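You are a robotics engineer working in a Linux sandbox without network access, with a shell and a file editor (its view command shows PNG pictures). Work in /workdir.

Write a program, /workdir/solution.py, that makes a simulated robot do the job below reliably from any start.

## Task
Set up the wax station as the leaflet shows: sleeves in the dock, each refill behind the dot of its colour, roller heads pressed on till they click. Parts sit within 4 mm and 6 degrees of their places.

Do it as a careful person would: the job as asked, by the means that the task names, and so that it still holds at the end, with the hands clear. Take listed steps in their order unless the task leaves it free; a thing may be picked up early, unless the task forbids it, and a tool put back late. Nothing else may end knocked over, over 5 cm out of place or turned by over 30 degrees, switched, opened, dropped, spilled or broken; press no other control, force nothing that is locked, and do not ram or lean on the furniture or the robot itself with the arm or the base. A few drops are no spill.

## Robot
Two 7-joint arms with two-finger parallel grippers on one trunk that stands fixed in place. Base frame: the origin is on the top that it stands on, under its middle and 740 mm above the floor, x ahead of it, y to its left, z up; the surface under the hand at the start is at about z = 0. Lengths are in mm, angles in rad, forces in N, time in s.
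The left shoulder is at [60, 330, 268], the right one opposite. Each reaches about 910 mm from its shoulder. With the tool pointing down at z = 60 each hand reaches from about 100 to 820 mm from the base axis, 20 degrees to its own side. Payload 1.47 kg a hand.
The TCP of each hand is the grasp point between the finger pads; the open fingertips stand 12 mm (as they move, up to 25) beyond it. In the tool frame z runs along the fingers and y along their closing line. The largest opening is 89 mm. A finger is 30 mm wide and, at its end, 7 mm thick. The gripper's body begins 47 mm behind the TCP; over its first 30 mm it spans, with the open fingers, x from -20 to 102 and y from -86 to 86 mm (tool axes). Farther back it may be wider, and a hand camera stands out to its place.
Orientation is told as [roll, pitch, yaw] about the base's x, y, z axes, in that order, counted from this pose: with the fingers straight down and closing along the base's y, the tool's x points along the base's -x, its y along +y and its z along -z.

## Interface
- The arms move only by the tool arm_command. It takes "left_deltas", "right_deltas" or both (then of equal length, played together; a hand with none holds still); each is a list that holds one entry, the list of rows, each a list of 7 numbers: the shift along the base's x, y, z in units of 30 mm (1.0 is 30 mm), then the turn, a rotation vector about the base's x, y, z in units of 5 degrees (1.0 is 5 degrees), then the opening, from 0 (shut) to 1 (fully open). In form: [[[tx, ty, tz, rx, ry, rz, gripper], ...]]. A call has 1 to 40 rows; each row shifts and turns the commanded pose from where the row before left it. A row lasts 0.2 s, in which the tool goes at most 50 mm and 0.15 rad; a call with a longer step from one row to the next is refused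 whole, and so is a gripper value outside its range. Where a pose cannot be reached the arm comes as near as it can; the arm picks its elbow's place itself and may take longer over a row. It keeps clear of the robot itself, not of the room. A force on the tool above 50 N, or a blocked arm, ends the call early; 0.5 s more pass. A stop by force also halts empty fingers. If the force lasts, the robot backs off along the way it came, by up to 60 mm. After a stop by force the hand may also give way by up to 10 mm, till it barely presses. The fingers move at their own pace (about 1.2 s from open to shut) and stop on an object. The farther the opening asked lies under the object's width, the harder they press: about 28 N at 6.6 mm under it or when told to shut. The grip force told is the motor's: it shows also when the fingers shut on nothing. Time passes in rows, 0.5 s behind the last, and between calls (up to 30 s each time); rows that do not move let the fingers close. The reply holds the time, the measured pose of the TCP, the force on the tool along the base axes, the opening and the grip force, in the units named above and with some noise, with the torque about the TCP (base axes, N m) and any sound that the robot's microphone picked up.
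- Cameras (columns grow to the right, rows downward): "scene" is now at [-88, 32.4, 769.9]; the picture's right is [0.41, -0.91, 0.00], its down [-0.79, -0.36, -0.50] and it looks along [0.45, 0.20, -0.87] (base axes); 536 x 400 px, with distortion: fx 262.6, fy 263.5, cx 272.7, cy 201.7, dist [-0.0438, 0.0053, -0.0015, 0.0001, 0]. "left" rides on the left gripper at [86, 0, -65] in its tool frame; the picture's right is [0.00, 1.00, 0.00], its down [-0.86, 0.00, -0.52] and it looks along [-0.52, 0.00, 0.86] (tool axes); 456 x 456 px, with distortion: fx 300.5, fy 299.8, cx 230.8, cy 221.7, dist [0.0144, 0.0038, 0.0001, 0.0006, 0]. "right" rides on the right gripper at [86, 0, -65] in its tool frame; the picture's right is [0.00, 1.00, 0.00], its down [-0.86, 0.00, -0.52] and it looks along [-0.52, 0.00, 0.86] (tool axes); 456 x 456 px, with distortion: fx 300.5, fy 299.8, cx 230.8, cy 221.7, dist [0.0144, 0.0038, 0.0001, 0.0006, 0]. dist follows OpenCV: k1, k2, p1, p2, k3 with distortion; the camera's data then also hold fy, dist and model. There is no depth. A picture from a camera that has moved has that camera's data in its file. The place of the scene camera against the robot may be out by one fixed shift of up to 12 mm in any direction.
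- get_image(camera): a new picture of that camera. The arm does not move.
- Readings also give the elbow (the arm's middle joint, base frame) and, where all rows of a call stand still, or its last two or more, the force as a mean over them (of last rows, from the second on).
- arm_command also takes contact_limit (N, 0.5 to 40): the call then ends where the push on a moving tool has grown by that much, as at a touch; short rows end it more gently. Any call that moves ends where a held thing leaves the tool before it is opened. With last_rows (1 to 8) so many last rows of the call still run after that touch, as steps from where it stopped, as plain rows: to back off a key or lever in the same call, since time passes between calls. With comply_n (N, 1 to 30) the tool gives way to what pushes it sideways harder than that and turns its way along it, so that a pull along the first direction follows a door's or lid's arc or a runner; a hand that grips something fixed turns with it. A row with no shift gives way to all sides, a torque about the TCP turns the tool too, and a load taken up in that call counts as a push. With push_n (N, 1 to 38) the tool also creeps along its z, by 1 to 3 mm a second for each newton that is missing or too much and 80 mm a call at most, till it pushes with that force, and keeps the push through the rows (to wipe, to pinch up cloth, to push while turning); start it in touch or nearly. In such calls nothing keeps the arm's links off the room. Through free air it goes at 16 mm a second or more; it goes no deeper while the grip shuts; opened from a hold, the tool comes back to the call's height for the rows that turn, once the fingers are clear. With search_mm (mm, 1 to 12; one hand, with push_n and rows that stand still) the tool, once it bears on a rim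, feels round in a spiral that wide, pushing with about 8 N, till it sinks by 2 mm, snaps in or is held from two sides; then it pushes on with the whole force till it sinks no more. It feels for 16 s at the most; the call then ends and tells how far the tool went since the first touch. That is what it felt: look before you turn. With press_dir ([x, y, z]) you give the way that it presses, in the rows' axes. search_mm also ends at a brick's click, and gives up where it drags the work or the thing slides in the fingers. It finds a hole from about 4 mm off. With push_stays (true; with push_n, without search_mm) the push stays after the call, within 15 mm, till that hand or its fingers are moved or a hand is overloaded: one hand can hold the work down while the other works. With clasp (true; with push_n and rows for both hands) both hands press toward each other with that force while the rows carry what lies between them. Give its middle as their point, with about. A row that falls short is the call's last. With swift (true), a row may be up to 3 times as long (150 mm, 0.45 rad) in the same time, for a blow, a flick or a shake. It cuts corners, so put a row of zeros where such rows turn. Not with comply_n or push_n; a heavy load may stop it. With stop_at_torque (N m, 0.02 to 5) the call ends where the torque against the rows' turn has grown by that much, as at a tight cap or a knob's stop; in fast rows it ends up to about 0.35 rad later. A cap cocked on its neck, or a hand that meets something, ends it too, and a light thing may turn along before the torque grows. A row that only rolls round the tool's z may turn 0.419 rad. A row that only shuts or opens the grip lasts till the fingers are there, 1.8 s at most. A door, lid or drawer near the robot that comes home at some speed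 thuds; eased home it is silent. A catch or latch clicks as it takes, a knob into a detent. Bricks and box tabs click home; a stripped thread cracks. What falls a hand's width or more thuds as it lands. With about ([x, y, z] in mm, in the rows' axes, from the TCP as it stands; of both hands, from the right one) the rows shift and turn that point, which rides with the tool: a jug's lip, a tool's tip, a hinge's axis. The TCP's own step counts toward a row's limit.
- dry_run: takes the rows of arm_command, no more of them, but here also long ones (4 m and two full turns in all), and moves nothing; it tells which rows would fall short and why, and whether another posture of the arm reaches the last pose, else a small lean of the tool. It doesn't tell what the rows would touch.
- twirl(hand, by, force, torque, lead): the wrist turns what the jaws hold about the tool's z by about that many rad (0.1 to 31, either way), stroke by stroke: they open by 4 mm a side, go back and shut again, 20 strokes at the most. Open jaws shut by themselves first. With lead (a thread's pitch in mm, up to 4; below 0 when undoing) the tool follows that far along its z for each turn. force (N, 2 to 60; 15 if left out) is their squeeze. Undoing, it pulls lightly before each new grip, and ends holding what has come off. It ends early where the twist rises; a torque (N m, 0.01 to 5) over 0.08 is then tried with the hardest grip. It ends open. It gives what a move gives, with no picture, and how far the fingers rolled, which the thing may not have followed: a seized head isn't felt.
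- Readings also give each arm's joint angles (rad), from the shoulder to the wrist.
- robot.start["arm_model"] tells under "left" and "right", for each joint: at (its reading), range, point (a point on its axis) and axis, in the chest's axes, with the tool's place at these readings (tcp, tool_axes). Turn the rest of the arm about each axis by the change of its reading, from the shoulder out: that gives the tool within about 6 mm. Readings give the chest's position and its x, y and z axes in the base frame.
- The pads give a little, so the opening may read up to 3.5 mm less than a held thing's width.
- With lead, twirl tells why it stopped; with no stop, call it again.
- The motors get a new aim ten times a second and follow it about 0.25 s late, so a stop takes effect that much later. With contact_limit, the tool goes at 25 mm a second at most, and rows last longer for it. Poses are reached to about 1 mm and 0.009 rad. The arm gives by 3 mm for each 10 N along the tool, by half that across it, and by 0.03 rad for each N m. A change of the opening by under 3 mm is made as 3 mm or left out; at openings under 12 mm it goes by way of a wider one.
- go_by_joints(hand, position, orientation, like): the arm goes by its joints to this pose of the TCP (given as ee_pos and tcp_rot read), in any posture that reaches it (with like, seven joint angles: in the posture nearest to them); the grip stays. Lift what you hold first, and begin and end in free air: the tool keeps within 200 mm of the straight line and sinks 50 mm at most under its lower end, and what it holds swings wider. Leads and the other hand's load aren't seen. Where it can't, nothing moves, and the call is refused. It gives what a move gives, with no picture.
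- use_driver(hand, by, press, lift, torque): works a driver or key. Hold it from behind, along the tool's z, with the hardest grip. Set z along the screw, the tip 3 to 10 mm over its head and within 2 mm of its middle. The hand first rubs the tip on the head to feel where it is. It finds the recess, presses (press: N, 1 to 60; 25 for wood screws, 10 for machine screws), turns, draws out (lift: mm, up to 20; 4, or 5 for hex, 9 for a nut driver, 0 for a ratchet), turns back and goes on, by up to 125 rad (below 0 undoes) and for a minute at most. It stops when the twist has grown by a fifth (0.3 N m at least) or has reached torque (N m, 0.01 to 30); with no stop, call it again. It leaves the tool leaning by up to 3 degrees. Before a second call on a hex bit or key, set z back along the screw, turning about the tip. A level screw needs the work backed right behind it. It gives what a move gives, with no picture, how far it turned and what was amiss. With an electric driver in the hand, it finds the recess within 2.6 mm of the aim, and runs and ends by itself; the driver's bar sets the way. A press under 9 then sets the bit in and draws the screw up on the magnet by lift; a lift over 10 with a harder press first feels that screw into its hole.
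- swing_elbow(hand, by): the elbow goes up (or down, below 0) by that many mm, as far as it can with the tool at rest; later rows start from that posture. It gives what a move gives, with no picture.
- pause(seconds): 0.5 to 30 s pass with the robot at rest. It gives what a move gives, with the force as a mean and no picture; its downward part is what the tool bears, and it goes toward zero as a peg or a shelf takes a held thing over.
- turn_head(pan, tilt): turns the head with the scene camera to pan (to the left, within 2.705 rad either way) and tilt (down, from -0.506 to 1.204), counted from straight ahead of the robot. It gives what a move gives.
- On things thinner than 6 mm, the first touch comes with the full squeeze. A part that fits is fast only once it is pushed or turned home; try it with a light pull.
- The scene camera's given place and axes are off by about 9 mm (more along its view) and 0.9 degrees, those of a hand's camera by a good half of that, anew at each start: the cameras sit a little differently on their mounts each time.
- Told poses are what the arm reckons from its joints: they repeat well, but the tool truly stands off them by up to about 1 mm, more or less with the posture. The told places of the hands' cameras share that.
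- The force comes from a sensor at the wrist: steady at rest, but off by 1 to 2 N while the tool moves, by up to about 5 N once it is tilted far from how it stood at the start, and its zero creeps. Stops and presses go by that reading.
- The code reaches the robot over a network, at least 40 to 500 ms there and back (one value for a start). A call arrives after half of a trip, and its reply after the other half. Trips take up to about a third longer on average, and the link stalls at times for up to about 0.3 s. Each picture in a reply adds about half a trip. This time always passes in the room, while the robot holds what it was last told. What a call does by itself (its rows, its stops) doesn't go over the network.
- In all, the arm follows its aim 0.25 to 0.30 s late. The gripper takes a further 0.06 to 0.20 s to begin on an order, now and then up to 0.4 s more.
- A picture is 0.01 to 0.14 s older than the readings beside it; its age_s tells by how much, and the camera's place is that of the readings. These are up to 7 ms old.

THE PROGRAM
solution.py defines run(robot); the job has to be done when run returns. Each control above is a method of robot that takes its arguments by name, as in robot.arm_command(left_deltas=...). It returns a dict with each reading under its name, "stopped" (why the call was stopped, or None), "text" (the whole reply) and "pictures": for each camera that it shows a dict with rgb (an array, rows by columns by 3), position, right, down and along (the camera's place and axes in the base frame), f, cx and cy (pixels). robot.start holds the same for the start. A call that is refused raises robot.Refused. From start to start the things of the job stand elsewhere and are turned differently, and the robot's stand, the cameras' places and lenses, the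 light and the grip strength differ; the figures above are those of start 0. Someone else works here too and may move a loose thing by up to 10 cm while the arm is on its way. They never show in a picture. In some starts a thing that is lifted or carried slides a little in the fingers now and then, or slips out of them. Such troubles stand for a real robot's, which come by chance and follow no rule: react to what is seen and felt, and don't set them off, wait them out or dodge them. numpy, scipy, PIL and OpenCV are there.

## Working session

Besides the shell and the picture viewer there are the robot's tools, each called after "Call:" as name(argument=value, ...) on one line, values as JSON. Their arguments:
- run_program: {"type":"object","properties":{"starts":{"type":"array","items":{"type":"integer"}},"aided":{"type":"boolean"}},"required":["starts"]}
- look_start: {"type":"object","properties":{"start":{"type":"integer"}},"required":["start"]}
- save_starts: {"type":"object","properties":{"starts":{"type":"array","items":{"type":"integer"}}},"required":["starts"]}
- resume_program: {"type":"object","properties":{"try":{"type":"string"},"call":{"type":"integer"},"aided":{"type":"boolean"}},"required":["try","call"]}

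Start 0 reads:
time: 0.0
left_ee_pos: [359.5, 156.6, 352.7]
left_tcp_rot: [0.0, 0.0, 0.0]
left_wrist_force: [0.0, 0.0, 0.0]
left_wrist_torque: [0.0, 0.0, 0.0]
left_finger_gap: 88.8
left_finger_force: 0.0
left_joint angles: [1.075, -0.496, -0.412, 2.107, -0.192, 1.497, -2.417]
left_elbow: [32.0, 425.0, 549.2]
right_ee_pos: [371.3, -125.3, 331.1]
right_tcp_rot: [0.0, 0.0, -0.002]
right_wrist_force: [0.0, 0.0, 0.0]
right_wrist_torque: [0.0, 0.0, 0.0]
right_finger_gap: 88.8
right_finger_force: 0.1
right_joint angles: [1.08, -0.398, -0.403, 2.101, -0.155, 1.41, -2.41]
right_elbow: [46.2, -401.0, 557.3]
chest position: [0.1, -0.1, 267.9]
chest axes: [[1.0, -0.0002, 0.0], [0.0002, 1.0, 0.0], [0.0, 0.0, 1.0]]
head pan, tilt: [0.424, 1.049]
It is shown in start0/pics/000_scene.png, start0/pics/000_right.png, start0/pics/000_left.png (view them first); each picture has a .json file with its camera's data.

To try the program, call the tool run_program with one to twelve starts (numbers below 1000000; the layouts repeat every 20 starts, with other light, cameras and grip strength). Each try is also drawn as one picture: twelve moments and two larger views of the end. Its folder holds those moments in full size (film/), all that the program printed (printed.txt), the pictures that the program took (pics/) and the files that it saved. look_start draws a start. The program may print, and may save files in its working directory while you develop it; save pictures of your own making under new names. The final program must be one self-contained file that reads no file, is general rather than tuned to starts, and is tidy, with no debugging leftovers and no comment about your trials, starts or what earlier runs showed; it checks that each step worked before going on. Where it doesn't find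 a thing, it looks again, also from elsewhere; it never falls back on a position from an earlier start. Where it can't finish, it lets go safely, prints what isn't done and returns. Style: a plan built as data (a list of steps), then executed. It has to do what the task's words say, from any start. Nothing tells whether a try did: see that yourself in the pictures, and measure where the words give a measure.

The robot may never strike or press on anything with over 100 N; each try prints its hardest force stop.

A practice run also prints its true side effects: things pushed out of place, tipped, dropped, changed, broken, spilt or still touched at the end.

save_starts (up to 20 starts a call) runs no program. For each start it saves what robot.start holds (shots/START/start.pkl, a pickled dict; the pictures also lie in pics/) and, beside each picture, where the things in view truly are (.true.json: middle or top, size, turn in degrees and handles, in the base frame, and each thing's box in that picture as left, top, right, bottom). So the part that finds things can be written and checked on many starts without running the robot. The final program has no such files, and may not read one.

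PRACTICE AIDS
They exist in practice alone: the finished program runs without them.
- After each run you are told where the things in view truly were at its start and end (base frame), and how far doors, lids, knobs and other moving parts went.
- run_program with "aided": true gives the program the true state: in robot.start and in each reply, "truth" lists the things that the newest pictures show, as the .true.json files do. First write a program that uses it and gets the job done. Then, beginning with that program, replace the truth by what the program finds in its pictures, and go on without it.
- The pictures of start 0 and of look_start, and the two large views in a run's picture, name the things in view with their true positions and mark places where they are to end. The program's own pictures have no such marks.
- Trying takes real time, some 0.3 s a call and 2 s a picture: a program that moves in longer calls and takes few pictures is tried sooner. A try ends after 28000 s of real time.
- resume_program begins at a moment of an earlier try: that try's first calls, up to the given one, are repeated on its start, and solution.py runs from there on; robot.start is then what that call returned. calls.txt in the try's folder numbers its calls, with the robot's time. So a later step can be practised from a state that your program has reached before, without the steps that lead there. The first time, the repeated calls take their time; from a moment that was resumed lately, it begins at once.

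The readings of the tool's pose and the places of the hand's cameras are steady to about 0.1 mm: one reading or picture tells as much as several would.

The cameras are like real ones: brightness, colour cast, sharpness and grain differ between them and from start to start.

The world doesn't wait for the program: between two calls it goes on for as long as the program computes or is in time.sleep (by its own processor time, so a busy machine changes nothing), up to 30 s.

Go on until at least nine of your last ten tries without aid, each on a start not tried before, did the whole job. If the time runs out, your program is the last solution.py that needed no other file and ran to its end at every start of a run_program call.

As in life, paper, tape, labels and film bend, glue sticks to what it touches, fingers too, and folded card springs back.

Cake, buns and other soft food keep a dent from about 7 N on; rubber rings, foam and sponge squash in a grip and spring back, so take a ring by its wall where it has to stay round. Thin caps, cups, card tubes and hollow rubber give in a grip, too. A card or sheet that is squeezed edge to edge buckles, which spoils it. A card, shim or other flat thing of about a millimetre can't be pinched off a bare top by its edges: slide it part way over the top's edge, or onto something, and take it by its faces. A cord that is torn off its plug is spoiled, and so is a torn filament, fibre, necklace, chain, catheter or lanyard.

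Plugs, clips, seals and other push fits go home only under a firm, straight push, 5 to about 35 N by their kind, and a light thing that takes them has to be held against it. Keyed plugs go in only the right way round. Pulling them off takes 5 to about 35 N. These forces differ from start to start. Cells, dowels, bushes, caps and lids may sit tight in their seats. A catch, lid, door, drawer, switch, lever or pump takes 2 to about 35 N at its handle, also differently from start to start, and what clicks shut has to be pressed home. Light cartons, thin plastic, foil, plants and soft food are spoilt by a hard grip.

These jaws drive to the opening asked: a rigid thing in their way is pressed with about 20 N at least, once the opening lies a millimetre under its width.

```bash
cd /workdir; ls -laR . | head -50; cat start0/pics/*.json
```

```text
.:
total 16
drwxr-xr-x  4 agent agent 4096 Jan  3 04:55 .
drwxr-xr-x 22 root  root  4096 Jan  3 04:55 ..
drwxr-xr-x  2 agent agent 4096 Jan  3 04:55 pics
drwxr-xr-x  3 agent agent 4096 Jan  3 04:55 start0

./pics:
total 8
drwxr-xr-x 2 agent agent 4096 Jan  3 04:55 .
drwxr-xr-x 4 agent agent 4096 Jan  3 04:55 ..

./start0:
total 12
drwxr-xr-x 3 agent agent 4096 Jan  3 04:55 .
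drwxr-xr-x 4 agent agent 4096 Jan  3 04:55 ..
drwxr-xr-x 2 agent agent 4096 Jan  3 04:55 pics

./start0/pics:
total 868
drwxr-xr-x 2 agent agent   4096 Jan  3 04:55 .
drwxr-xr-x 3 agent agent   4096 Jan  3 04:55 ..
-rw-r--r-- 1 agent agent    271 Jan  1  1970 000_left.json
-rw-r--r-- 1 agent agent 288839 Jan  1  1970 000_left.png
-rw-r--r-- 1 agent agent    269 Jan  1  1970 000_right.json
-rw-r--r-- 1 agent agent 271521 Jan  1  1970 000_right.png
-rw-r--r-- 1 agent agent    273 Jan  1  1970 000_scene.json
-rw-r--r-- 1 agent agent 301177 Jan  1  1970 000_scene.png
{"position": [272.5, 156.4, 416.9], "right": [0.0004, 1.0, -0.0005], "down": [0.8559, -0.0001, 0.5173], "along": [0.5173, -0.0007, -0.8559], "f": 300.5, "cx": 230.8, "cy": 221.7, "fy": 299.8, "dist": [0.0144, 0.0038, 0.0001, 0.0006, 0], "model": "radial", "age_s": 0.088}{"position": [285.8, -125.2, 395.7], "right": [0.0022, 1.0, -0.0], "down": [0.8561, -0.0019, 0.5169], "along": [0.5169, -0.0012, -0.8561], "f": 300.5, "cx": 230.8, "cy": 221.7, "fy": 299.8, "dist": [0.0144, 0.0038, 0.0001, 0.0006, 0], "model": "radial", "age_s": 0.082}{"position": [-88.0, 32.4, 769.9], "right": [0.4106, -0.9118, 0.0], "down": [-0.7903, -0.3559, -0.4987], "along": [0.4547, 0.2048, -0.8668], "f": 262.6, "cx": 272.7, "cy": 201.7, "fy": 263.5, "dist": [-0.0438, 0.0053, -0.0015, 0.0001, 0], "model": "radial", "age_s": 0.079}
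```

View /workdir/start0/pics/000_scene.png

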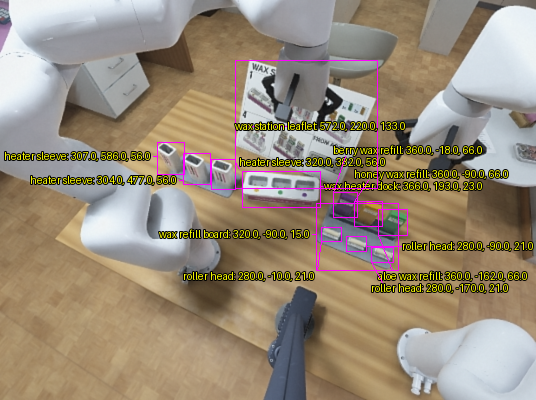

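View /workdir/start0/pics/000_right.png

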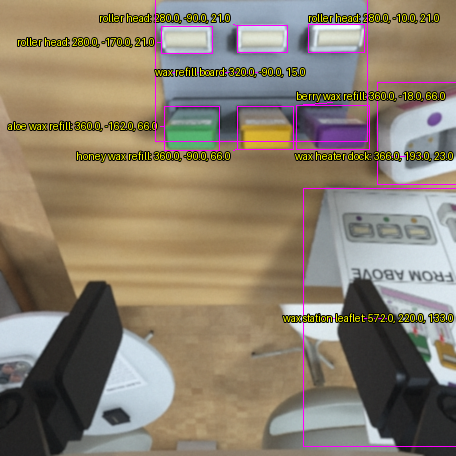

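View /workdir/start0/pics/000_left.png

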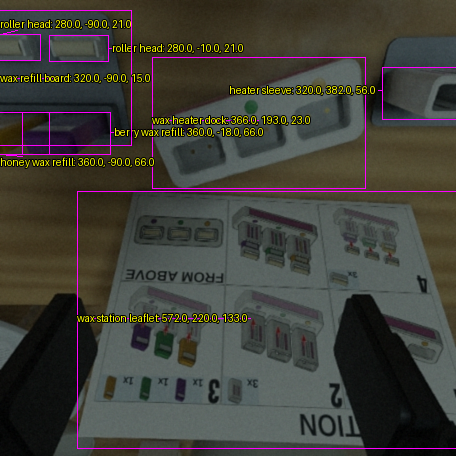

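Call:
save_starts(starts=[0,1,2,3,4,5,6,7,8,9,10,11,12,13,14,15,16,17,18,19])

```text
shots/0: start.pkl, pics/000_scene.true.json, pics/000_right.true.json, pics/000_left.true.json
shots/1: start.pkl, pics/000_scene.true.json, pics/000_right.true.json, pics/000_left.true.json
shots/2: start.pkl, pics/000_scene.true.json, pics/000_right.true.json, pics/000_left.true.json
shots/3: start.pkl, pics/000_scene.true.json, pics/000_right.true.json, pics/000_left.true.json
shots/4: start.pkl, pics/000_scene.true.json, pics/000_right.true.json, pics/000_left.true.json
shots/5: start.pkl, pics/000_scene.true.json, pics/000_right.true.json, pics/000_left.true.json
shots/6: start.pkl, pics/000_scene.true.json, pics/000_right.true.json, pics/000_left.true.json
shots/7: start.pkl, pics/000_scene.true.json, pics/000_right.true.json, pics/000_left.true.json
shots/8: start.pkl, pics/000_scene.true.json, pics/000_right.true.json, pics/000_left.true.json
shots/9: start.pkl, pics/000_scene.true.json, pics/000_right.true.json, pics/000_left.true.json
shots/10: start.pkl, pics/000_scene.true.json, pics/000_right.true.json, pics/000_left.true.json
shots/11: start.pkl, pics/000_scene.true.json, pics/000_right.true.json, pics/000_left.true.json
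shots/12: start.pkl, pics/000_scene.true.json, pics/000_right.true.json, pics/000_left.true.json
shots/13: start.pkl, pics/000_scene.true.json, pics/000_right.true.json, pics/000_left.true.json
shots/14: start.pkl, pics/000_scene.true.json, pics/000_right.true.json, pics/000_left.true.json
shots/15: start.pkl, pics/000_scene.true.json, pics/000_right.true.json, pics/000_left.true.json
shots/16: start.pkl, pics/000_scene.true.json, pics/000_right.true.json, pics/000_left.true.json
shots/17: start.pkl, pics/000_scene.true.json, pics/000_right.true.json, pics/000_left.true.json
shots/18: start.pkl, pics/000_scene.true.json, pics/000_right.true.json, pics/000_left.true.json
shots/19: start.pkl, pics/000_scene.true.json, pics/000_right.true.json, pics/000_left.true.json
```

Call:
look_start(start=1)

```text
time: 0.0
left_ee_pos: [387.5, 56.2, 326.9]
left_tcp_rot: [-0.003, 0.0, 0.002]
left_wrist_force: [0.0, 0.0, 0.0]
left_wrist_torque: [0.0, 0.0, 0.0]
left_finger_gap: 88.8
left_finger_force: 0.0
left_joint angles: [0.62, -0.18, 0.068, 1.951, 0.014, 1.368, -2.456]
left_elbow: [56.9, 328.1, 566.0]
right_ee_pos: [261.5, -676.3, 270.4]
right_tcp_rot: [0.0, 0.0, 0.0]
right_wrist_force: [0.0, 0.0, 0.0]
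right_wrist_torque: [0.0, 0.0, 0.0]
right_finger_gap: 88.8
right_finger_force: 0.1
right_joint angles: [-1.583, -0.291, 0.482, 2.183, 0.141, 1.222, 1.974]
right_elbow: [84.9, -290.9, 562.0]
chest position: [-0.1, -0.1, 268.0]
chest axes: [[1.0, 0.0, 0.0], [0.0, 1.0, 0.0], [0.0, 0.0, 1.0]]
head pan, tilt: [0.115, 1.056]
pictures: runs/002_start1/pics/000_scene.png, runs/002_start1/pics/000_right.png, runs/002_start1/pics/000_left.png
```

```bash
cd /workdir; ls shots/0 shots/0/pics; cat shots/0/pics/000_scene.true.json; echo; nproc; free -g; python3 -c "
import pickle
d=pickle.load(open('shots/0/start.pkl','rb'))
for k,v in d.items():
    if k=='pictures':
        for c,p in v.items(): print(c,{a:(b if a!='rgb' else b.shape) for a,b in p.items()})
    else: print(k,v)
import cv2,scipy,numpy,sys; print(cv2.__version__,scipy.__version__,numpy.__version__,sys.version)
"; pip list 2>/dev/null
```

```text
shots/0:
pics
start.pkl

shots/0/pics:
000_left.json
000_left.png
000_left.true.json
000_right.json
000_right.png
000_right.true.json
000_scene.json
000_scene.png
000_scene.true.json
{"time_s": 0.0, "things": [{"name": "wax heater dock", "centre": [366.0, 193.0, 23.0], "size": [250.0, 92.0, 46.0], "yaw": -73.0, "tilt": 0, "foot_top_z": [0.0, 46.0], "box": [242, 171, 320, 207]}, {"name": "heater sleeve", "centre": [307.0, 586.0, 56.0], "size": [62.0, 38.0, 100.0], "yaw": -101.0, "tilt": 0, "foot_top_z": [6.0, 106.0], "box": [157, 142, 184, 174]}, {"name": "honey wax refill", "centre": [360.0, -90.0, 66.0], "size": [49.0, 23.0, 116.0], "yaw": -90.0, "tilt": 0, "foot_top_z": [8.0, 124.0], "box": [354, 201, 382, 226]}, {"name": "heater sleeve", "centre": [304.0, 477.0, 56.0], "size": [62.0, 38.0, 100.0], "yaw": -95.0, "tilt": 0, "foot_top_z": [6.0, 106.0], "box": [183, 153, 210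, 184]}, {"name": "aloe wax refill", "centre": [360.0, -162.0, 66.0], "size": [49.0, 23.0, 116.0], "yaw": -90.0, "tilt": 0, "foot_top_z": [8.0, 124.0], "box": [378, 209, 407, 235]}, {"name": "heater sleeve", "centre": [320.0, 382.0, 56.0], "size": [62.0, 38.0, 100.0], "yaw": -90.0, "tilt": 0, "foot_top_z": [6.0, 106.0], "box": [211, 159, 235, 189]}, {"name": "berry wax refill", "centre": [360.0, -18.0, 66.0], "size": [49.0, 23.0, 116.0], "yaw": -90.0, "tilt": 0, "foot_top_z": [8.0, 124.0], "box": [333, 192, 357, 217]}, {"name": "roller head", "centre": [280.0, -10.0, 21.0], "size": [51.0, 25.0, 30.0], "yaw": -90.0, "tilt": 0, "foot_top_z": [6.0, 36.0], "box": [321, 227, 341, 241]}, {"name": "roller head", "centre": [280.0, -90.0, 21.0], "size": [51.0, 25.0, 30.0], "yaw": -90.0, "tilt": 0, "foot_top_z": [6.0, 36.0], "box": [346, 236, 366, 251]}, {"name": "roller head", "centre": [280.0, -170.0, 21.0], "size": [51.0, 25.0, 30.0], "yaw": -90.0, "tilt": 0, "foot_top_z": [6.0, 36.0], "box": [371, 247, 393, 262]}, {"name": "wax refill board", "centre": [320.0, -90.0, 15.0], "size": [230.0, 150.0, 30.0], "yaw": -90.0, "tilt": 0, "foot_top_z": [0.0, 30.0], "box": [316, 203, 398, 270]}, {"name": "wax station leaflet", "centre": [572.0, 220.0, 133.0], "size": [420.0, 193.0, 265.0], "yaw": -93.0, "tilt": 0, "foot_top_z": [0.0, 265.0], "box": [235, 60, 377, 188]}]}
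2
               total        used        free      shared  buff/cache   available
Mem:               3           0           3           0           0           3
Swap:              0           0           0
stopped None
text time: 0.0
left_ee_pos: [359.5, 156.6, 352.7]
left_tcp_rot: [0.0, 0.0, 0.0]
left_wrist_force: [0.0, 0.0, 0.0]
left_wrist_torque: [0.0, 0.0, 0.0]
left_finger_gap: 88.8
left_finger_force: 0.0
left_joint angles: [1.075, -0.496, -0.412, 2.107, -0.192, 1.497, -2.417]
left_elbow: [32.0, 425.0, 549.2]
right_ee_pos: [371.3, -125.3, 331.1]
right_tcp_rot: [0.0, 0.0, -0.002]
right_wrist_force: [0.0, 0.0, 0.0]
right_wrist_torque: [0.0, 0.0, 0.0]
right_finger_gap: 88.8
right_finger_force: 0.1
right_joint angles: [1.08, -0.398, -0.403, 2.101, -0.155, 1.41, -2.41]
right_elbow: [46.2, -401.0, 557.3]
chest position: [0.1, -0.1, 267.9]
chest axes: [[1.0, -0.0002, 0.0], [0.0002, 1.0, 0.0], [0.0, 0.0, 1.0]]
head pan, tilt: [0.424, 1.049]
time 0.0
left_ee_pos [359.5, 156.6, 352.7]
left_tcp_rot [0.0, 0.0, 0.0]
left_wrist_force [0.0, 0.0, 0.0]
left_wrist_torque [0.0, 0.0, 0.0]
left_finger_gap 88.8
left_finger_force 0.0
left_joint angles [1.075, -0.496, -0.412, 2.107, -0.192, 1.497, -2.417]
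left_elbow [32.0, 425.0, 549.2]
right_ee_pos [371.3, -125.3, 331.1]
right_tcp_rot [0.0, 0.0, -0.002]
right_wrist_force [0.0, 0.0, 0.0]
right_wrist_torque [0.0, 0.0, 0.0]
right_finger_gap 88.8
right_finger_force 0.1
right_joint angles [1.08, -0.398, -0.403, 2.101, -0.155, 1.41, -2.41]
right_elbow [46.2, -401.0, 557.3]
chest position [0.1, -0.1, 267.9]
chest axes [[1.0, -0.0002, 0.0], [0.0002, 1.0, 0.0], [0.0, 0.0, 1.0]]
head pan, tilt [0.424, 1.049]
scene {'position': array([-88. ,  32.4, 769.9]), 'right': array([ 0.4106, -0.9118,  0.    ]), 'down': array([-0.7903, -0.3559, -0.4987]), 'along': array([ 0.4547,  0.2048, -0.8668]), 'f': 262.6, 'cx': 272.7, 'cy': 201.7, 'fy': 263.5, 'dist': array([-0.0438,  0.0053, -0.0015,  0.0001,  0.    ]), 'model': 'radial', 'age_s': 0.079, 'rgb': (400, 536, 3)}
right {'position': array([ 285.8, -125.2,  395.7]), 'right': array([ 0.0022,  1.    , -0.    ]), 'down': array([ 0.8561, -0.0019,  0.5169]), 'along': array([ 0.5169, -0.0012, -0.8561]), 'f': 300.5, 'cx': 230.8, 'cy': 221.7, 'fy': 299.8, 'dist': array([0.0144, 0.0038, 0.0001, 0.0006, 0.    ]), 'model': 'radial', 'age_s': 0.082, 'rgb': (456, 456, 3)}
left {'position': array([272.5, 156.4, 416.9]), 'right': array([ 4.e-04,  1.e+00, -5.e-04]), 'down': array([ 8.559e-01, -1.000e-04,  5.173e-01]), 'along': array([ 5.173e-01, -7.000e-04, -8.559e-01]), 'f': 300.5, 'cx': 230.8, 'cy': 221.7, 'fy': 299.8, 'dist': array([0.0144, 0.0038, 0.0001, 0.0006, 0.    ]), 'model': 'radial', 'age_s': 0.088, 'rgb': (456, 456, 3)}
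arm_model {'left': {'at': [1.07512, -0.4962, -0.41155, 2.10591, -0.19216, 1.49714, -2.4178], 'range': [[-3.05433, 3.05433], [-2.02458, 2.05949], [-3.05433, 3.05433], [-0.05236, 3.15905], [-3.05433, 3.05433], [-1.65806, 3.10669], [-3.05433, 3.05433]], 'point': [[60.0, 330.0, 0.0], [60.0, 330.0, 0.0], [-6.4, 452.7, 257.7], [32.2, 425.5, 280.6], [302.4, 207.0, 331.5], [302.4, 207.0, 331.5], [359.4, 156.6, 234.5]], 'axis': [[0.0, 0.0, -1.0], [0.8796, 0.4756, 0.0], [0.2265, -0.4188, -0.8794], [0.6389, 0.7454, -0.1905], [-0.7479, 0.6597, 0.0731], [0.6615, 0.7499, -0.0001], [-0.0004, 0.0004, 1.0]], 'slides': [False, False, False, False, False, False, False], 'tcp': [359.5, 156.6, 84.7], 'tool_axes': [[-1.0, -0.0009, -0.0004], [-0.0009, 1.0, -0.0004], [0.0004, -0.0004, -1.0]]}, 'right': {'at': [1.08106, -0.39811, -0.40404, 2.10173, -0.15516, 1.41075, -2.4103], 'range': [[-3.05433, 3.05433], [-2.02458, 2.05949], [-3.05433, 3.05433], [-0.05236, 3.15905], [-3.05433, 3.05433], [-1.65806, 3.10669], [-3.05433, 3.05433]], 'point': [[60.0, -330.0, 0.0], [60.0, -330.0, 0.0], [6.6, -430.2, 270.1], [45.7, -400.7, 288.8], [314.6, -175.8, 309.9], [314.6, -175.8, 309.9], [371.3, -125.1, 212.9]], 'axis': [[0.0, 0.0, 1.0], [-0.8824, 0.4704, 0.0], [-0.1824, -0.3421, 0.9218], [-0.6409, 0.7523, 0.1524], [0.7353, 0.6587, -0.1593], [-0.6673, 0.7448, -0.0001], [0.0001, 0.0, -1.0]], 'slides': [False, False, False, False, False, False, False], 'tcp': [371.3, -125.1, 63.1], 'tool_axes': [[-1.0, 0.0008, -0.0001], [0.0008, 1.0, 0.0], [0.0001, 0.0, -1.0]]}}
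4.12.0 1.16.1 2.3.5 3.13.15 (main, Aug  5 2026, 12:25:43) [GCC 15.3.0]
```

```bash
cd /workdir; python3 -c "
import pickle,numpy as np,cv2
for g in range(4):
    rows=[]
    ims=[pickle.load(open(f'shots/{s}/start.pkl','rb'))['pictures']['scene']['rgb'] for s in range(g*6,min(20,g*6+6))]
    while len(ims)<6: ims.append(ims[0]*0)
    im=np.vstack([np.hstack(ims[:3]),np.hstack(ims[3:])])
    cv2.imwrite(f'pics/scenes{g}.png',im[...,::-1])
"
```

```text
(no output)
```

View /workdir/pics/scenes0.png

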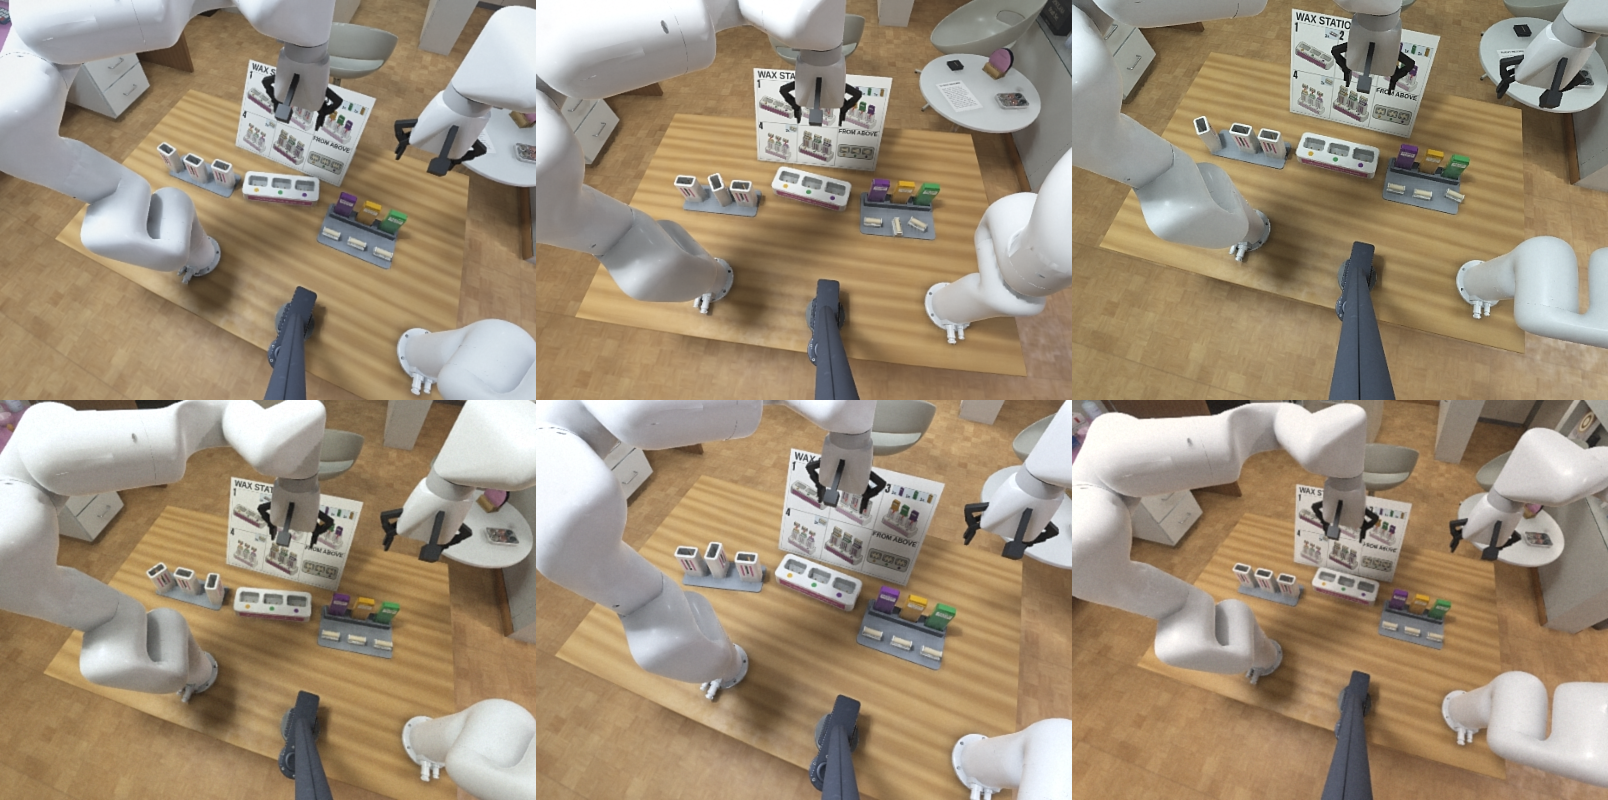

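View /workdir/pics/scenes1.png

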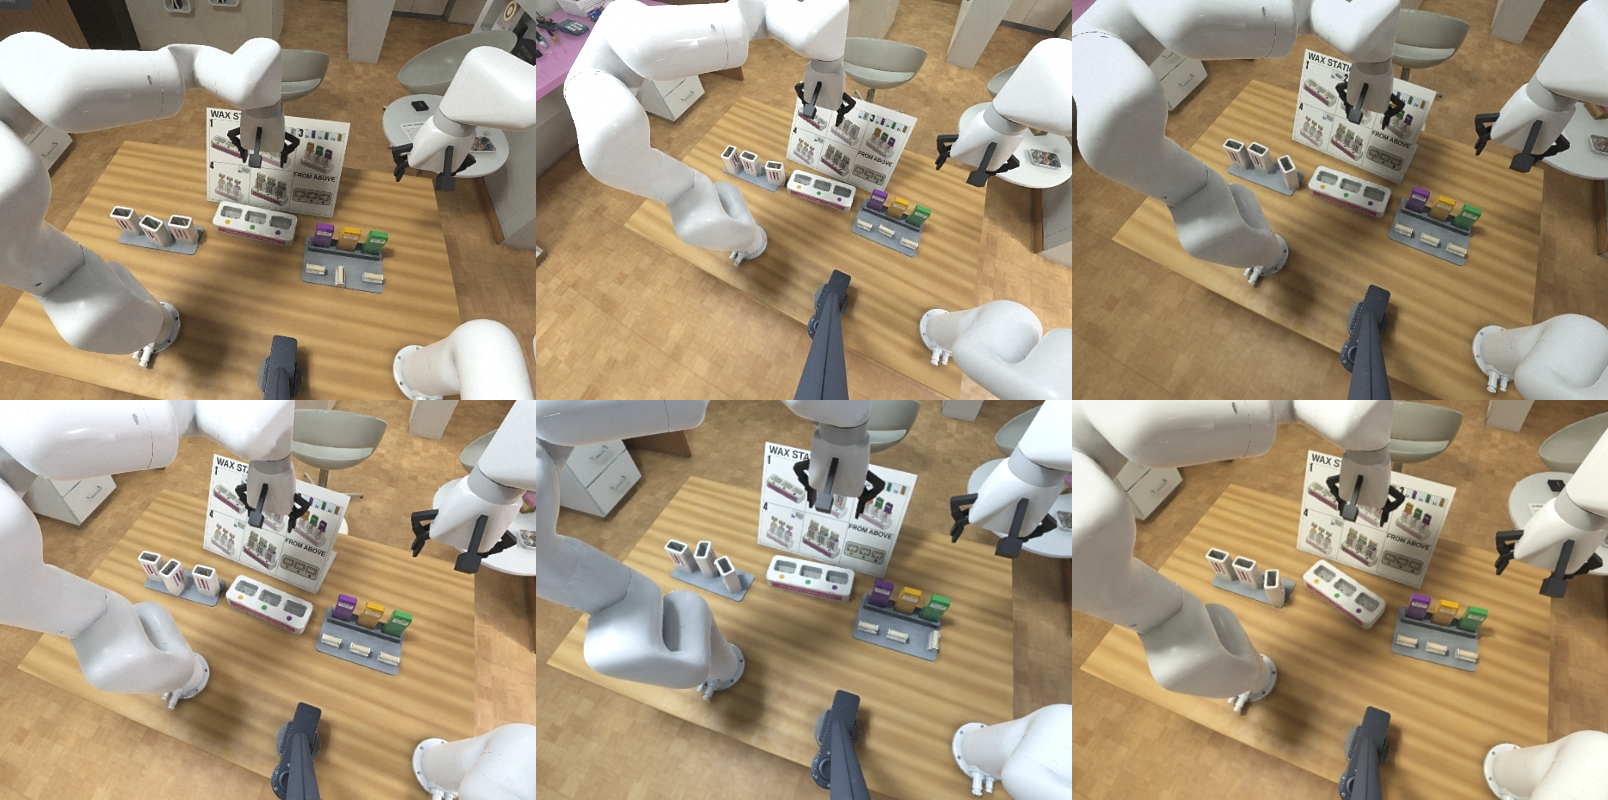

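View /workdir/pics/scenes2.png

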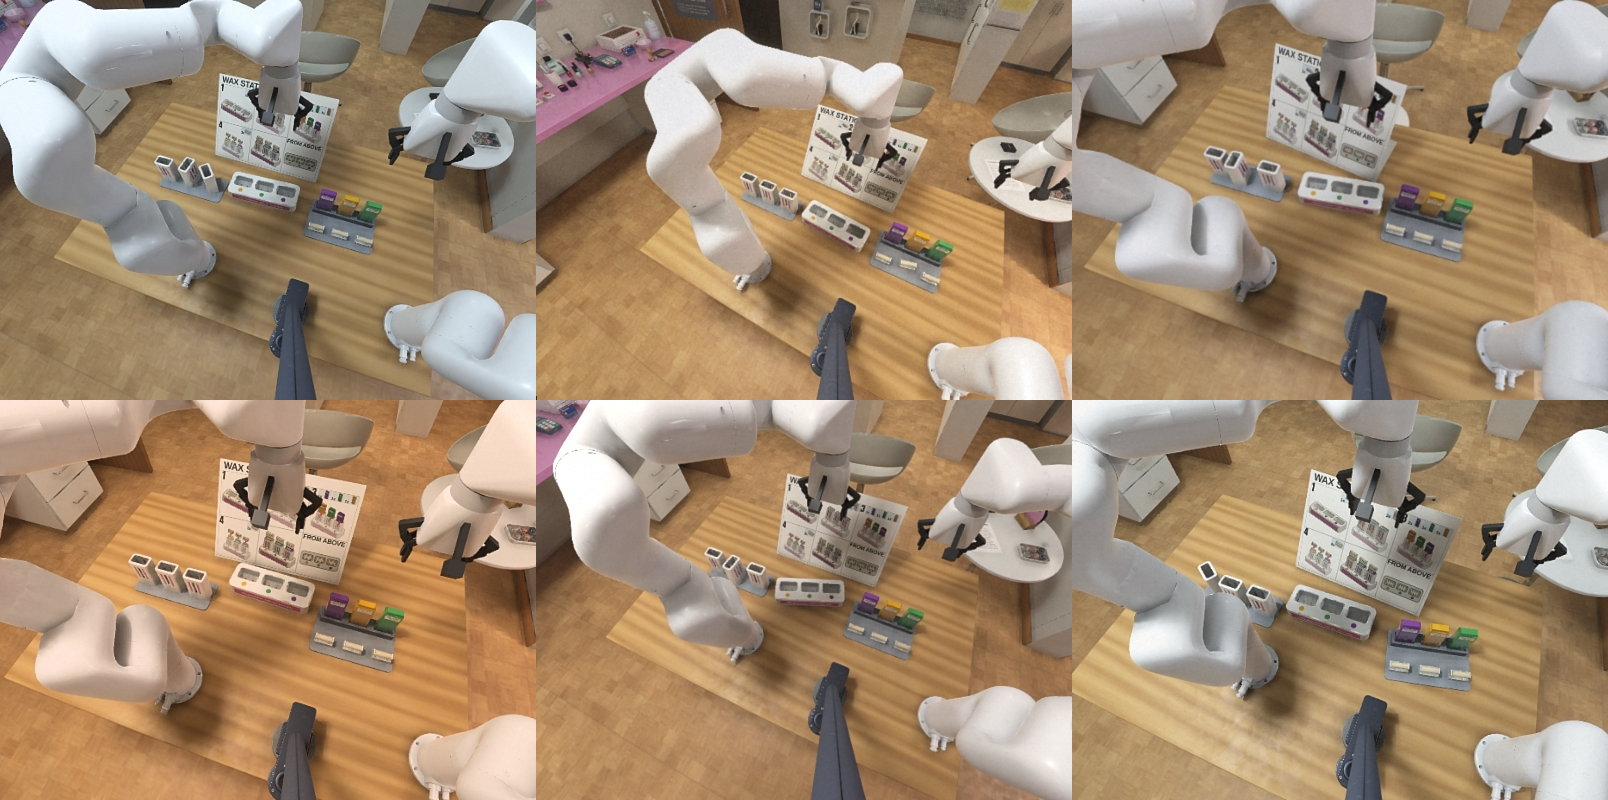

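```bash
cd /workdir; python3 -c "
import pickle,json,glob
for s in range(20):
    d=pickle.load(open(f'shots/{s}/start.pkl','rb'))
    print('START',s,d['left_ee_pos'],d['right_ee_pos'],d['head pan, tilt'],d['chest position'])
    T={}
    for f in glob.glob(f'shots/{s}/pics/*.true.json'):
        for t in json.load(open(f))['things']:
            T[(t['name'],tuple(t['centre']))]=t
    for k in sorted(T):
        t=T[k]; print('   ',t['name'],t['centre'],t['size'],t['yaw'],[ (a,b) for a,b in t.items() if a not in ('name','centre','size','yaw','tilt','foot_top_z','box')])
" | tr -d "[]" | sed 's/\.0//g' | cut -c1-150
```

```text
START 0 359.5, 156.6, 352.7 371.3, -125.3, 331.1 0.424, 149 0.1, -0.1, 267.9
    aloe wax refill 360, -162, 66 49, 23, 116 -90 
    berry wax refill 360, -18, 66 49, 23, 116 -90 
    heater sleeve 304, 477, 56 62, 38, 100 -95 
    heater sleeve 307, 586, 56 62, 38, 100 -101 
    heater sleeve 320, 382, 56 62, 38, 100 -90 
    honey wax refill 360, -90, 66 49, 23, 116 -90 
    roller head 280, -170, 21 51, 25, 30 -90 
    roller head 280, -90, 21 51, 25, 30 -90 
    roller head 280, -10, 21 51, 25, 30 -90 
    wax heater dock 366, 193, 23 250, 92, 46 -73 
    wax refill board 320, -90, 15 230, 150, 30 -90 
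    wax station leaflet 572, 220, 133 420, 193, 265 -93 
START 1 387.5, 56.2, 326.9 261.5, -676.3, 270.4 0.115, 156 -0.1, -0.1, 268
    aloe wax refill 365, -273, 66 49, 23, 116 -90 
    berry wax refill 364, -129, 66 49, 23, 116 -90 
    heater sleeve 320, 282, 56 62, 38, 100 -90 
    heater sleeve 320, 458, 56 62, 38, 100 -90 
    heater sleeve 325, 361, 56 62, 38, 100 -147 
    honey wax refill 364, -201, 66 49, 23, 116 -90 
    roller head 274, -197, 21 51, 25, 30 -172 
    roller head 284, -122, 21 51, 25, 30 -90 
    roller head 291, -259, 21 51, 25, 30 -116 
    wax heater dock 383, 78, 23 250, 92, 46 -101 
    wax refill board 324, -202, 15 230, 150, 30 -90 
    wax station leaflet 588, 74, 133 420, 193, 265 -91 
START 2 385.6, 67.3, 298.1 430.4, -272.1, 305.3 0.222, 1.201 0, -0, 268
    aloe wax refill 360, -212, 66 49, 23, 116 -90 
    berry wax refill 360, -68, 66 49, 23, 116 -90 
    heater sleeve 308, 540, 56 62, 38, 100 38 
    heater sleeve 320, 332, 56 62, 38, 100 -90 
    heater sleeve 320, 420, 56 62, 38, 100 -90 
    honey wax refill 360, -140, 66 49, 23, 116 -90 
    roller head 280, -140, 21 51, 25, 30 -90 
    roller head 280, -60, 21 51, 25, 30 -90 
    roller head 298, -235, 21 51, 25, 30 76 
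    wax heater dock 349, 135, 23 250, 92, 46 -91 
    wax refill board 320, -140, 15 230, 150, 30 -90 
    wax station leaflet 582, 129, 133 420, 193, 265 -92 
START 3 369.2, 131, 310.3 370.2, -127.5, 351 0.293, 126 0.1, 0.2, 268
    aloe wax refill 375, -172, 66 49, 23, 116 -85 
    berry wax refill 363, -29, 66 49, 23, 116 -85 
    heater sleeve 306, 563, 56 62, 38, 100 151 
    heater sleeve 317, 369, 56 62, 38, 100 11 
    heater sleeve 320, 470, 56 62, 38, 100 -90 
    honey wax refill 369, -100, 66 49, 23, 116 -85 
    roller head 282, -28, 21 51, 25, 30 -85 
    roller head 289, -107, 21 51, 25, 30 -85 
    roller head 296, -187, 21 51, 25, 30 -85 
    wax heater dock 335, 175, 23 250, 92, 46 -79 
    wax refill board 329, -104, 15 230, 150, 30 -85 
    wax station leaflet 558, 188, 133 420, 193, 265 -91 
START 4 437.1, 152.1, 296.6 427.4, -176.7, 299 0.368, 147 0, 0, 268.1
    aloe wax refill 360, -162, 66 49, 23, 116 -90 
    berry wax refill 360, -18, 66 49, 23, 116 -90 
    heater sleeve 295, 554, 56 62, 38, 100 -76 
    heater sleeve 326, 484, 56 62, 38, 100 12 
    heater sleeve 337, 383, 56 62, 38, 100 -76 
    heater sleeve board 316, 469, 3 250, 100, 6 -76 
    honey wax refill 360, -90, 66 49, 23, 116 -90 
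    roller head 280, -170, 21 51, 25, 30 -90 
    roller head 280, -90, 21 51, 25, 30 -90 
    roller head 280, -10, 21 51, 25, 30 -90 
    wax heater dock 383, 184, 23 250, 92, 46 -95 
    wax refill board 320, -90, 15 230, 150, 30 -90 
    wax station leaflet 567, 144, 133 420, 193, 265 -89 
START 5 368.6, 134.4, 324.9 412.2, -210.3, 316.5 0.258, 14 -0.1, 0.2, 268
    aloe wax refill 360, -212, 66 49, 23, 116 -90 
    berry wax refill 360, -68, 66 49, 23, 116 -90 
    heater sleeve 320, 332, 56 62, 38, 100 -90 
    heater sleeve 320, 420, 56 62, 38, 100 -90 
    heater sleeve 320, 508, 56 62, 38, 100 -90 
    heater sleeve board 320, 420, 3 250, 100, 6 -90 
    honey wax refill 360, -140, 66 49, 23, 116 -90 
    roller head 280, -220, 21 51, 25, 30 -90 
    roller head 280, -140, 21 51, 25, 30 -90 
    roller head 280, -60, 21 51, 25, 30 -90 
    wax heater dock 398, 134, 23 250, 92, 46 -92 
    wax refill board 320, -140, 15 230, 150, 30 -90 
    wax station leaflet 573, 173, 133 420, 193, 265 -89 
START 6 448.4, 114.5, 260.4 419.3, -255.1, 294.4 0.152, 0.939 -0, -0.1, 268.1
    aloe wax refill 360, -212, 66 49, 23, 116 -90 
    berry wax refill 360, -68, 66 49, 23, 116 -90 
    heater sleeve 301, 410, 56 62, 38, 100 75 
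    heater sleeve 320, 332, 56 62, 38, 100 -90 
    heater sleeve 320, 508, 56 62, 38, 100 -90 
    heater sleeve board 320, 420, 3 250, 100, 6 -90 
    honey wax refill 360, -140, 66 49, 23, 116 -90 
    roller head 269, -130, 21 51, 25, 30 2 
    roller head 280, -220, 21 51, 25, 30 -90 
    roller head 280, -60, 21 51, 25, 30 -90 
    wax heater dock 399, 136, 23 250, 92, 46 -94 
    wax refill board 320, -140, 15 230, 150, 30 -90 
    wax station leaflet 567, 108, 133 420, 193, 265 -90 
START 7 408.2, 218.2, 312.7 357, -160.8, 332.4 0.431, 168 0.1, -0.2, 268
    aloe wax refill 360, -162, 66 49, 23, 116 -90 
    berry wax refill 360, -18, 66 49, 23, 116 -90 
    heater sleeve 305, 549, 56 62, 38, 100 5 
    heater sleeve 320, 470, 56 62, 38, 100 -90 
    heater sleeve 321, 362, 56 62, 38, 100 105 
    heater sleeve board 320, 470, 3 250, 100, 6 -90 
    honey wax refill 360, -90, 66 49, 23, 116 -90 
    roller head 280, -170, 21 51, 25, 30 -90 
    roller head 280, -10, 21 51, 25, 30 -90 
    roller head 291, -86, 21 51, 25, 30 85 
    wax heater dock 346, 184, 23 250, 92, 46 -85 
    wax refill board 320, -90, 15 230, 150, 30 -90 
    wax station leaflet 530, 174, 133 420, 193, 265 -92 
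START 8 426.4, 179.8, 258.6 367.2, -135.7, 331.4 0.408, 152 0.1, -0.1, 268.1
    aloe wax refill 360, -162, 66 49, 23, 116 -90 
    berry wax refill 360, -18, 66 49, 23, 116 -90 
    heater sleeve 305, 568, 56 62, 38, 100 -89 
    heater sleeve 306, 380, 56 62, 38, 100 -129 
    heater sleeve 321, 489, 56 62, 38, 100 -95 
    heater sleeve board 306, 480, 3 250, 100, 6 -89 
    honey wax refill 360, -90, 66 49, 23, 116 -90 
    roller head 280, -170, 21 51, 25, 30 -90 
    roller head 280, -90, 21 51, 25, 30 -90 
    roller head 280, -10, 21 51, 25, 30 -90 
    wax heater dock 338, 187, 23 250, 92, 46 -89 
    wax refill board 320, -90, 15 230, 150, 30 -90 
    wax station leaflet 551, 250, 133 420, 193, 265 -94 
START 9 411, 211.5, 272.2 362, -149.4, 349.1 0.356, 133 -0.1, 0.1, 267.9
    aloe wax refill 360, -162, 66 49, 23, 116 -90 
    berry wax refill 360, -18, 66 49, 23, 116 -90 
    heater sleeve 302, 484, 56 62, 38, 100 170 
    heater sleeve 316, 562, 56 62, 38, 100 -88 
    heater sleeve 323, 386, 56 62, 38, 100 -88 
    heater sleeve board 320, 474, 3 250, 100, 6 -88 
    honey wax refill 360, -90, 66 49, 23, 116 -90 
    roller head 280, -170, 21 51, 25, 30 -90 
    roller head 280, -90, 21 51, 25, 30 -90 
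    roller head 280, -10, 21 51, 25, 30 -90 
    wax heater dock 331, 192, 23 250, 92, 46 -96 
    wax refill board 320, -90, 15 230, 150, 30 -90 
    wax station leaflet 543, 267, 133 420, 193, 265 -97 
START 10 368.2, 131.2, 332.8 360.1, -154.3, 340.1 0.319, 158 0.1, -0, 268
    aloe wax refill 360, -162, 66 49, 23, 116 -90 
    berry wax refill 360, -18, 66 49, 23, 116 -90 
    heater sleeve 296, 406, 56 62, 38, 100 -130 
    heater sleeve 313, 569, 56 62, 38, 100 -94 
    heater sleeve 327, 491, 56 62, 38, 100 -166 
    honey wax refill 360, -90, 66 49, 23, 116 -90 
    roller head 280, -90, 21 51, 25, 30 -90 
    roller head 280, -10, 21 51, 25, 30 -90 
    roller head 295, -189, 21 51, 25, 30 -179 
    wax heater dock 381, 188, 23 250, 92, 46 -86 
    wax refill board 320, -90, 15 230, 150, 30 -90 
    wax station leaflet 561, 188, 133 420, 193, 265 -91 
START 11 432.1, 166.1, 285.9 348.1, -178.6, 330.2 0.356, 145 -0.1, 0.2, 268
    aloe wax refill 381, -165, 66 49, 23, 116 -85 
    berry wax refill 368, -22, 66 49, 23, 116 -85 
    heater sleeve 300, 373, 56 62, 38, 100 -157 
    heater sleeve 320, 470, 56 62, 38, 100 -90 
    heater sleeve 320, 558, 56 62, 38, 100 -90 
    heater sleeve board 320, 470, 3 250, 100, 6 -90 
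    honey wax refill 374, -93, 66 49, 23, 116 -85 
    roller head 287, -21, 21 51, 25, 30 -85 
    roller head 295, -101, 21 51, 25, 30 -85 
    roller head 302, -180, 21 51, 25, 30 -85 
    wax heater dock 371, 192, 23 250, 92, 46 -109 
    wax refill board 335, -97, 15 230, 150, 30 -85 
    wax station leaflet 580, 188, 133 420, 193, 265 -92 
START 12 428.8, 174, 299.9 351.3, -172.2, 343.4 0.314, 158 -0, 0.1, 267.9
    aloe wax refill 360, -162, 66 49, 23, 116 -90 
    berry wax refill 360, -18, 66 49, 23, 116 -90 
    heater sleeve 320, 558, 56 62, 38, 100 -90 
    heater sleeve 327, 397, 56 62, 38, 100 43 
    heater sleeve 331, 475, 56 62, 38, 100 176 
    heater sleeve board 320, 470, 3 250, 100, 6 -90 
    honey wax refill 360, -90, 66 49, 23, 116 -90 
    roller head 280, -170, 21 51, 25, 30 -90 
    roller head 280, -90, 21 51, 25, 30 -90 
    roller head 280, -10, 21 51, 25, 30 -90 
    wax heater dock 358, 201, 23 250, 92, 46 -87 
    wax refill board 320, -90, 15 230, 150, 30 -90 
    wax station leaflet 566, 240, 133 420, 193, 265 -91 
START 13 447.7, 116.7, 255.8 539.4, -320.7, 262.7 0.48, 0.976 0, 0, 268.1
    aloe wax refill 360, -212, 66 49, 23, 116 -90 
    berry wax refill 360, -68, 66 49, 23, 116 -90 
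    heater sleeve 320, 332, 56 62, 38, 100 -90 
    heater sleeve 320, 420, 56 62, 38, 100 -90 
    heater sleeve 320, 508, 56 62, 38, 100 -90 
    heater sleeve board 320, 420, 3 250, 100, 6 -90 
    honey wax refill 360, -140, 66 49, 23, 116 -90 
    roller head 280, -220, 21 51, 25, 30 -90 
    roller head 280, -60, 21 51, 25, 30 -90 
    roller head 295, -142, 21 51, 25, 30 -77 
    wax heater dock 322, 139, 23 250, 92, 46 -96 
    wax refill board 320, -140, 15 230, 150, 30 -90 
    wax station leaflet 588, 165, 133 420, 193, 265 -92 
START 14 357.8, 159.7, 332.7 432.6, -164.2, 280.8 0.325, 151 -0, -0, 268
    aloe wax refill 360, -162, 66 49, 23, 116 -90 
    berry wax refill 360, -18, 66 49, 23, 116 -90 
    heater sleeve 314, 492, 56 62, 38, 100 -176 
    heater sleeve 320, 382, 56 62, 38, 100 -90 
    heater sleeve 320, 558, 56 62, 38, 100 -90 
    honey wax refill 360, -90, 66 49, 23, 116 -90 
    roller head 280, -170, 21 51, 25, 30 -90 
    roller head 280, -90, 21 51, 25, 30 -90 
    roller head 280, -10, 21 51, 25, 30 -90 
    wax heater dock 347, 172, 23 250, 92, 46 -83 
    wax refill board 320, -90, 15 230, 150, 30 -90 
    wax station leaflet 560, 278, 133 420, 193, 265 -100 
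START 15 358, 157.7, 335.3 358.9, -156.6, 326.7 0.305, 133 0, 0.1, 268.2
    aloe wax refill 360, -162, 66 49, 23, 116 -90 
    berry wax refill 360, -18, 66 49, 23, 116 -90 
    heater sleeve 320, 382, 56 62, 38, 100 -90 
    heater sleeve 320, 470, 56 62, 38, 100 -90 
    heater sleeve 320, 558, 56 62, 38, 100 -90 
    honey wax refill 360, -90, 66 49, 23, 116 -90 
    roller head 280, -170, 21 51, 25, 30 -90 
    roller head 280, -90, 21 51, 25, 30 -90 
    roller head 280, -10, 21 51, 25, 30 -90 
    wax heater dock 397, 179, 23 250, 92, 46 -92 
    wax refill board 320, -90, 15 230, 150, 30 -90 
    wax station leaflet 574, 197, 133 420, 193, 265 -89 
START 16 421.2, 192.5, 299 441.1, -139.9, 262.8 0.405, 187 -0.1, 0.1, 267.9
    aloe wax refill 310, -162, 66 49, 23, 116 -90 
    berry wax refill 310, -18, 66 49, 23, 116 -90 
    heater sleeve 259, 476, 56 62, 38, 100 174 
    heater sleeve 270, 382, 56 62, 38, 100 -90 
    heater sleeve 270, 558, 56 62, 38, 100 -90 
    heater sleeve board 270, 470, 3 250, 100, 6 -90 
    honey wax refill 310, -90, 66 49, 23, 116 -90 
    roller head 230, -170, 21 51, 25, 30 -90 
    roller head 230, -90, 21 51, 25, 30 -90 
    roller head 230, -10, 21 51, 25, 30 -90 
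    wax heater dock 300, 191, 23 250, 92, 46 -70 
    wax refill board 270, -90, 15 230, 150, 30 -90 
    wax station leaflet 523, 183, 133 420, 193, 265 -90 
START 17 371.1, 126.4, 346.6 428.1, -175.7, 267.9 0.38, 158 -0.1, 0.1, 267.9
    aloe wax refill 305, -165, 66 49, 23, 116 -78 
    berry wax refill 274, -24, 66 49, 23, 116 -78 
    heater sleeve 220, 382, 56 62, 38, 100 -90 
    heater sleeve 220, 470, 56 62, 38, 100 -90 
    heater sleeve 231, 553, 56 62, 38, 100 56 
    honey wax refill 289, -94, 66 49, 23, 116 -78 
    roller head 194, -33, 21 51, 25, 30 -78 
    roller head 211, -112, 21 51, 25, 30 -78 
    roller head 228, -190, 21 51, 25, 30 -78 
    wax heater dock 277, 196, 23 250, 92, 46 -89 
    wax refill board 250, -103, 15 230, 150, 30 -78 
    wax station leaflet 479, 155, 133 420, 193, 265 -94 
START 18 461.7, 33.1, 232.8 445.1, -344.9, 260.9 0.194, 142 0, -0, 268.2
    aloe wax refill 310, -262, 66 49, 23, 116 -90 
    berry wax refill 310, -118, 66 49, 23, 116 -90 
    heater sleeve 253, 356, 56 62, 38, 100 18 
    heater sleeve 270, 282, 56 62, 38, 100 -90 
    heater sleeve 281, 482, 56 62, 38, 100 156 
    honey wax refill 310, -190, 66 49, 23, 116 -90 
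    roller head 221, -195, 21 51, 25, 30 -33 
    roller head 230, -270, 21 51, 25, 30 -90 
    roller head 230, -110, 21 51, 25, 30 -90 
    wax heater dock 308, 94, 23 250, 92, 46 -94 
    wax refill board 270, -190, 15 230, 150, 30 -90 
    wax station leaflet 502, 136, 133 420, 193, 265 -87 
START 19 389.8, 39.1, 288.4 401.5, -283.7, 328.4 0.208, 152 -0, 0.1, 268
    aloe wax refill 360, -262, 66 49, 23, 116 -90 
    berry wax refill 360, -118, 66 49, 23, 116 -90 
    heater sleeve 300, 299, 56 62, 38, 100 -6 
    heater sleeve 320, 370, 56 62, 38, 100 -90 
    heater sleeve 320, 458, 56 62, 38, 100 -90 
    heater sleeve board 320, 370, 3 250, 100, 6 -90 
    honey wax refill 360, -190, 66 49, 23, 116 -90 
    roller head 280, -270, 21 51, 25, 30 -90 
    roller head 280, -190, 21 51, 25, 30 -90 
    roller head 280, -110, 21 51, 25, 30 -90 
    wax heater dock 330, 85, 23 250, 92, 46 -83 
    wax refill board 320, -190, 15 230, 150, 30 -90 
    wax station leaflet 527, 102, 133 420, 193, 265 -94 
```

```bash
mkdir -p /workdir/dev; cd /workdir; cat > dev/base.py <<'EOF'
import numpy as np, cv2, pickle
from scipy.spatial.transform import Rotation as Rot
R0=np.diag([-1.,1,-1])
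def rot(roll=0,pitch=0,yaw=0): return Rot.from_euler('xyz',[roll,pitch,yaw],degrees=True)
class Arm:
    def __init__(s,robot,name):
        s.r=robot;s.n=name;s.last=robot.start
        s.sync(); s.g=min(1,s.last[name+'_finger_gap']/88.8)
    def sync(s):
        s.p=np.array(s.last[s.n+'_ee_pos'],float); s.R=Rot.from_euler('xyz',s.last[s.n+'_tcp_rot'])
    def rows(s,rows,**k):
        s.last=s.r.arm_command(**{s.n+'_deltas':[rows]},**k); return s.last
    def go(s,p=None,R=None,g=None,step=40,hold=0,**k):
        p=s.p if p is None else np.array(p,float); R=s.R if R is None else R
        if g is not None: s.g=g/88.8
        d=p-s.p; w=(R*s.R.inv()).as_rotvec()
        n=int(max(1,np.ceil(np.linalg.norm(d)/step),np.ceil(np.linalg.norm(w)/.13)))
        rows=[[*map(float,d/n/30),*map(float,np.degrees(w)/n/5),float(s.g)]]*n+[[0,0,0,0,0,0,float(s.g)]]*hold
        s.p=p;s.R=R
        for i in range(0,len(rows),40):
            r=s.rows(rows[i:i+40],**k)
            if r['stopped']: s.sync(); break
        s.show()
        return r
    def show(s):
        r=s.last;n=s.n
        print(n,'t',r['time'],'aim',s.p.round(1),'at',r[n+'_ee_pos'],r[n+'_tcp_rot'],'F',r[n+'_wrist_force'],'T',r[n+'_wrist_torque'],'gap',r[n+'_finger_gap'],r[n+'_finger_force'],r['stopped'],[ (k,v) for k,v in r.items() if 'sound' in k])
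    def cam(s,c,R):
        s.go(np.array(c)-R.apply(R0@[86,0,-65]),R)
    def pic(s):
        return s.r.get_image(camera=s.n)['pictures'][s.n]
EOF
cat dev/base.py > solution.py; cat >> solution.py <<'EOF'
def run(robot):
    L=Arm(robot,'left');R=Arm(robot,'right')
    R.go([350,-250,330])
    print(R.last['text']); print(R.last.keys(), R.last['pictures'].keys())
    L.cam([270,220,330],rot(0,-25,0)); L.pic()
    for y in (330,220,110):
        L.cam([390,y,300],rot(0,-30,0)); L.pic()
    for y in (110,220,330):
        L.cam([350,y,200],rot(0,-25,0)); L.pic()
    L.cam([300,193,250],rot(0,0,17)); L.pic()
    L.cam([360,193,250],rot(0,31,17)); L.pic()
    L.cam([300,193,170],rot(0,0,17)); L.pic()
    L.cam([300,193,250],rot(0,0,0))
    L.cam([220,420,220],rot(0,0,0)); L.pic()
    L.cam([315,382,260],rot(0,31,0)); L.pic()
    L.go([330,400,300],rot())
    R.cam([270,-90,240],rot()); R.pic()
    R.cam([350,-90,280],rot(0,31,0)); R.pic()
    R.cam([190,-90,240],rot()); R.pic()
    R.cam([190,-90,140],rot()); R.pic()
    r=robot.get_image(camera='scene'); print(r['text'])
EOF
```

```text
(no output)
```

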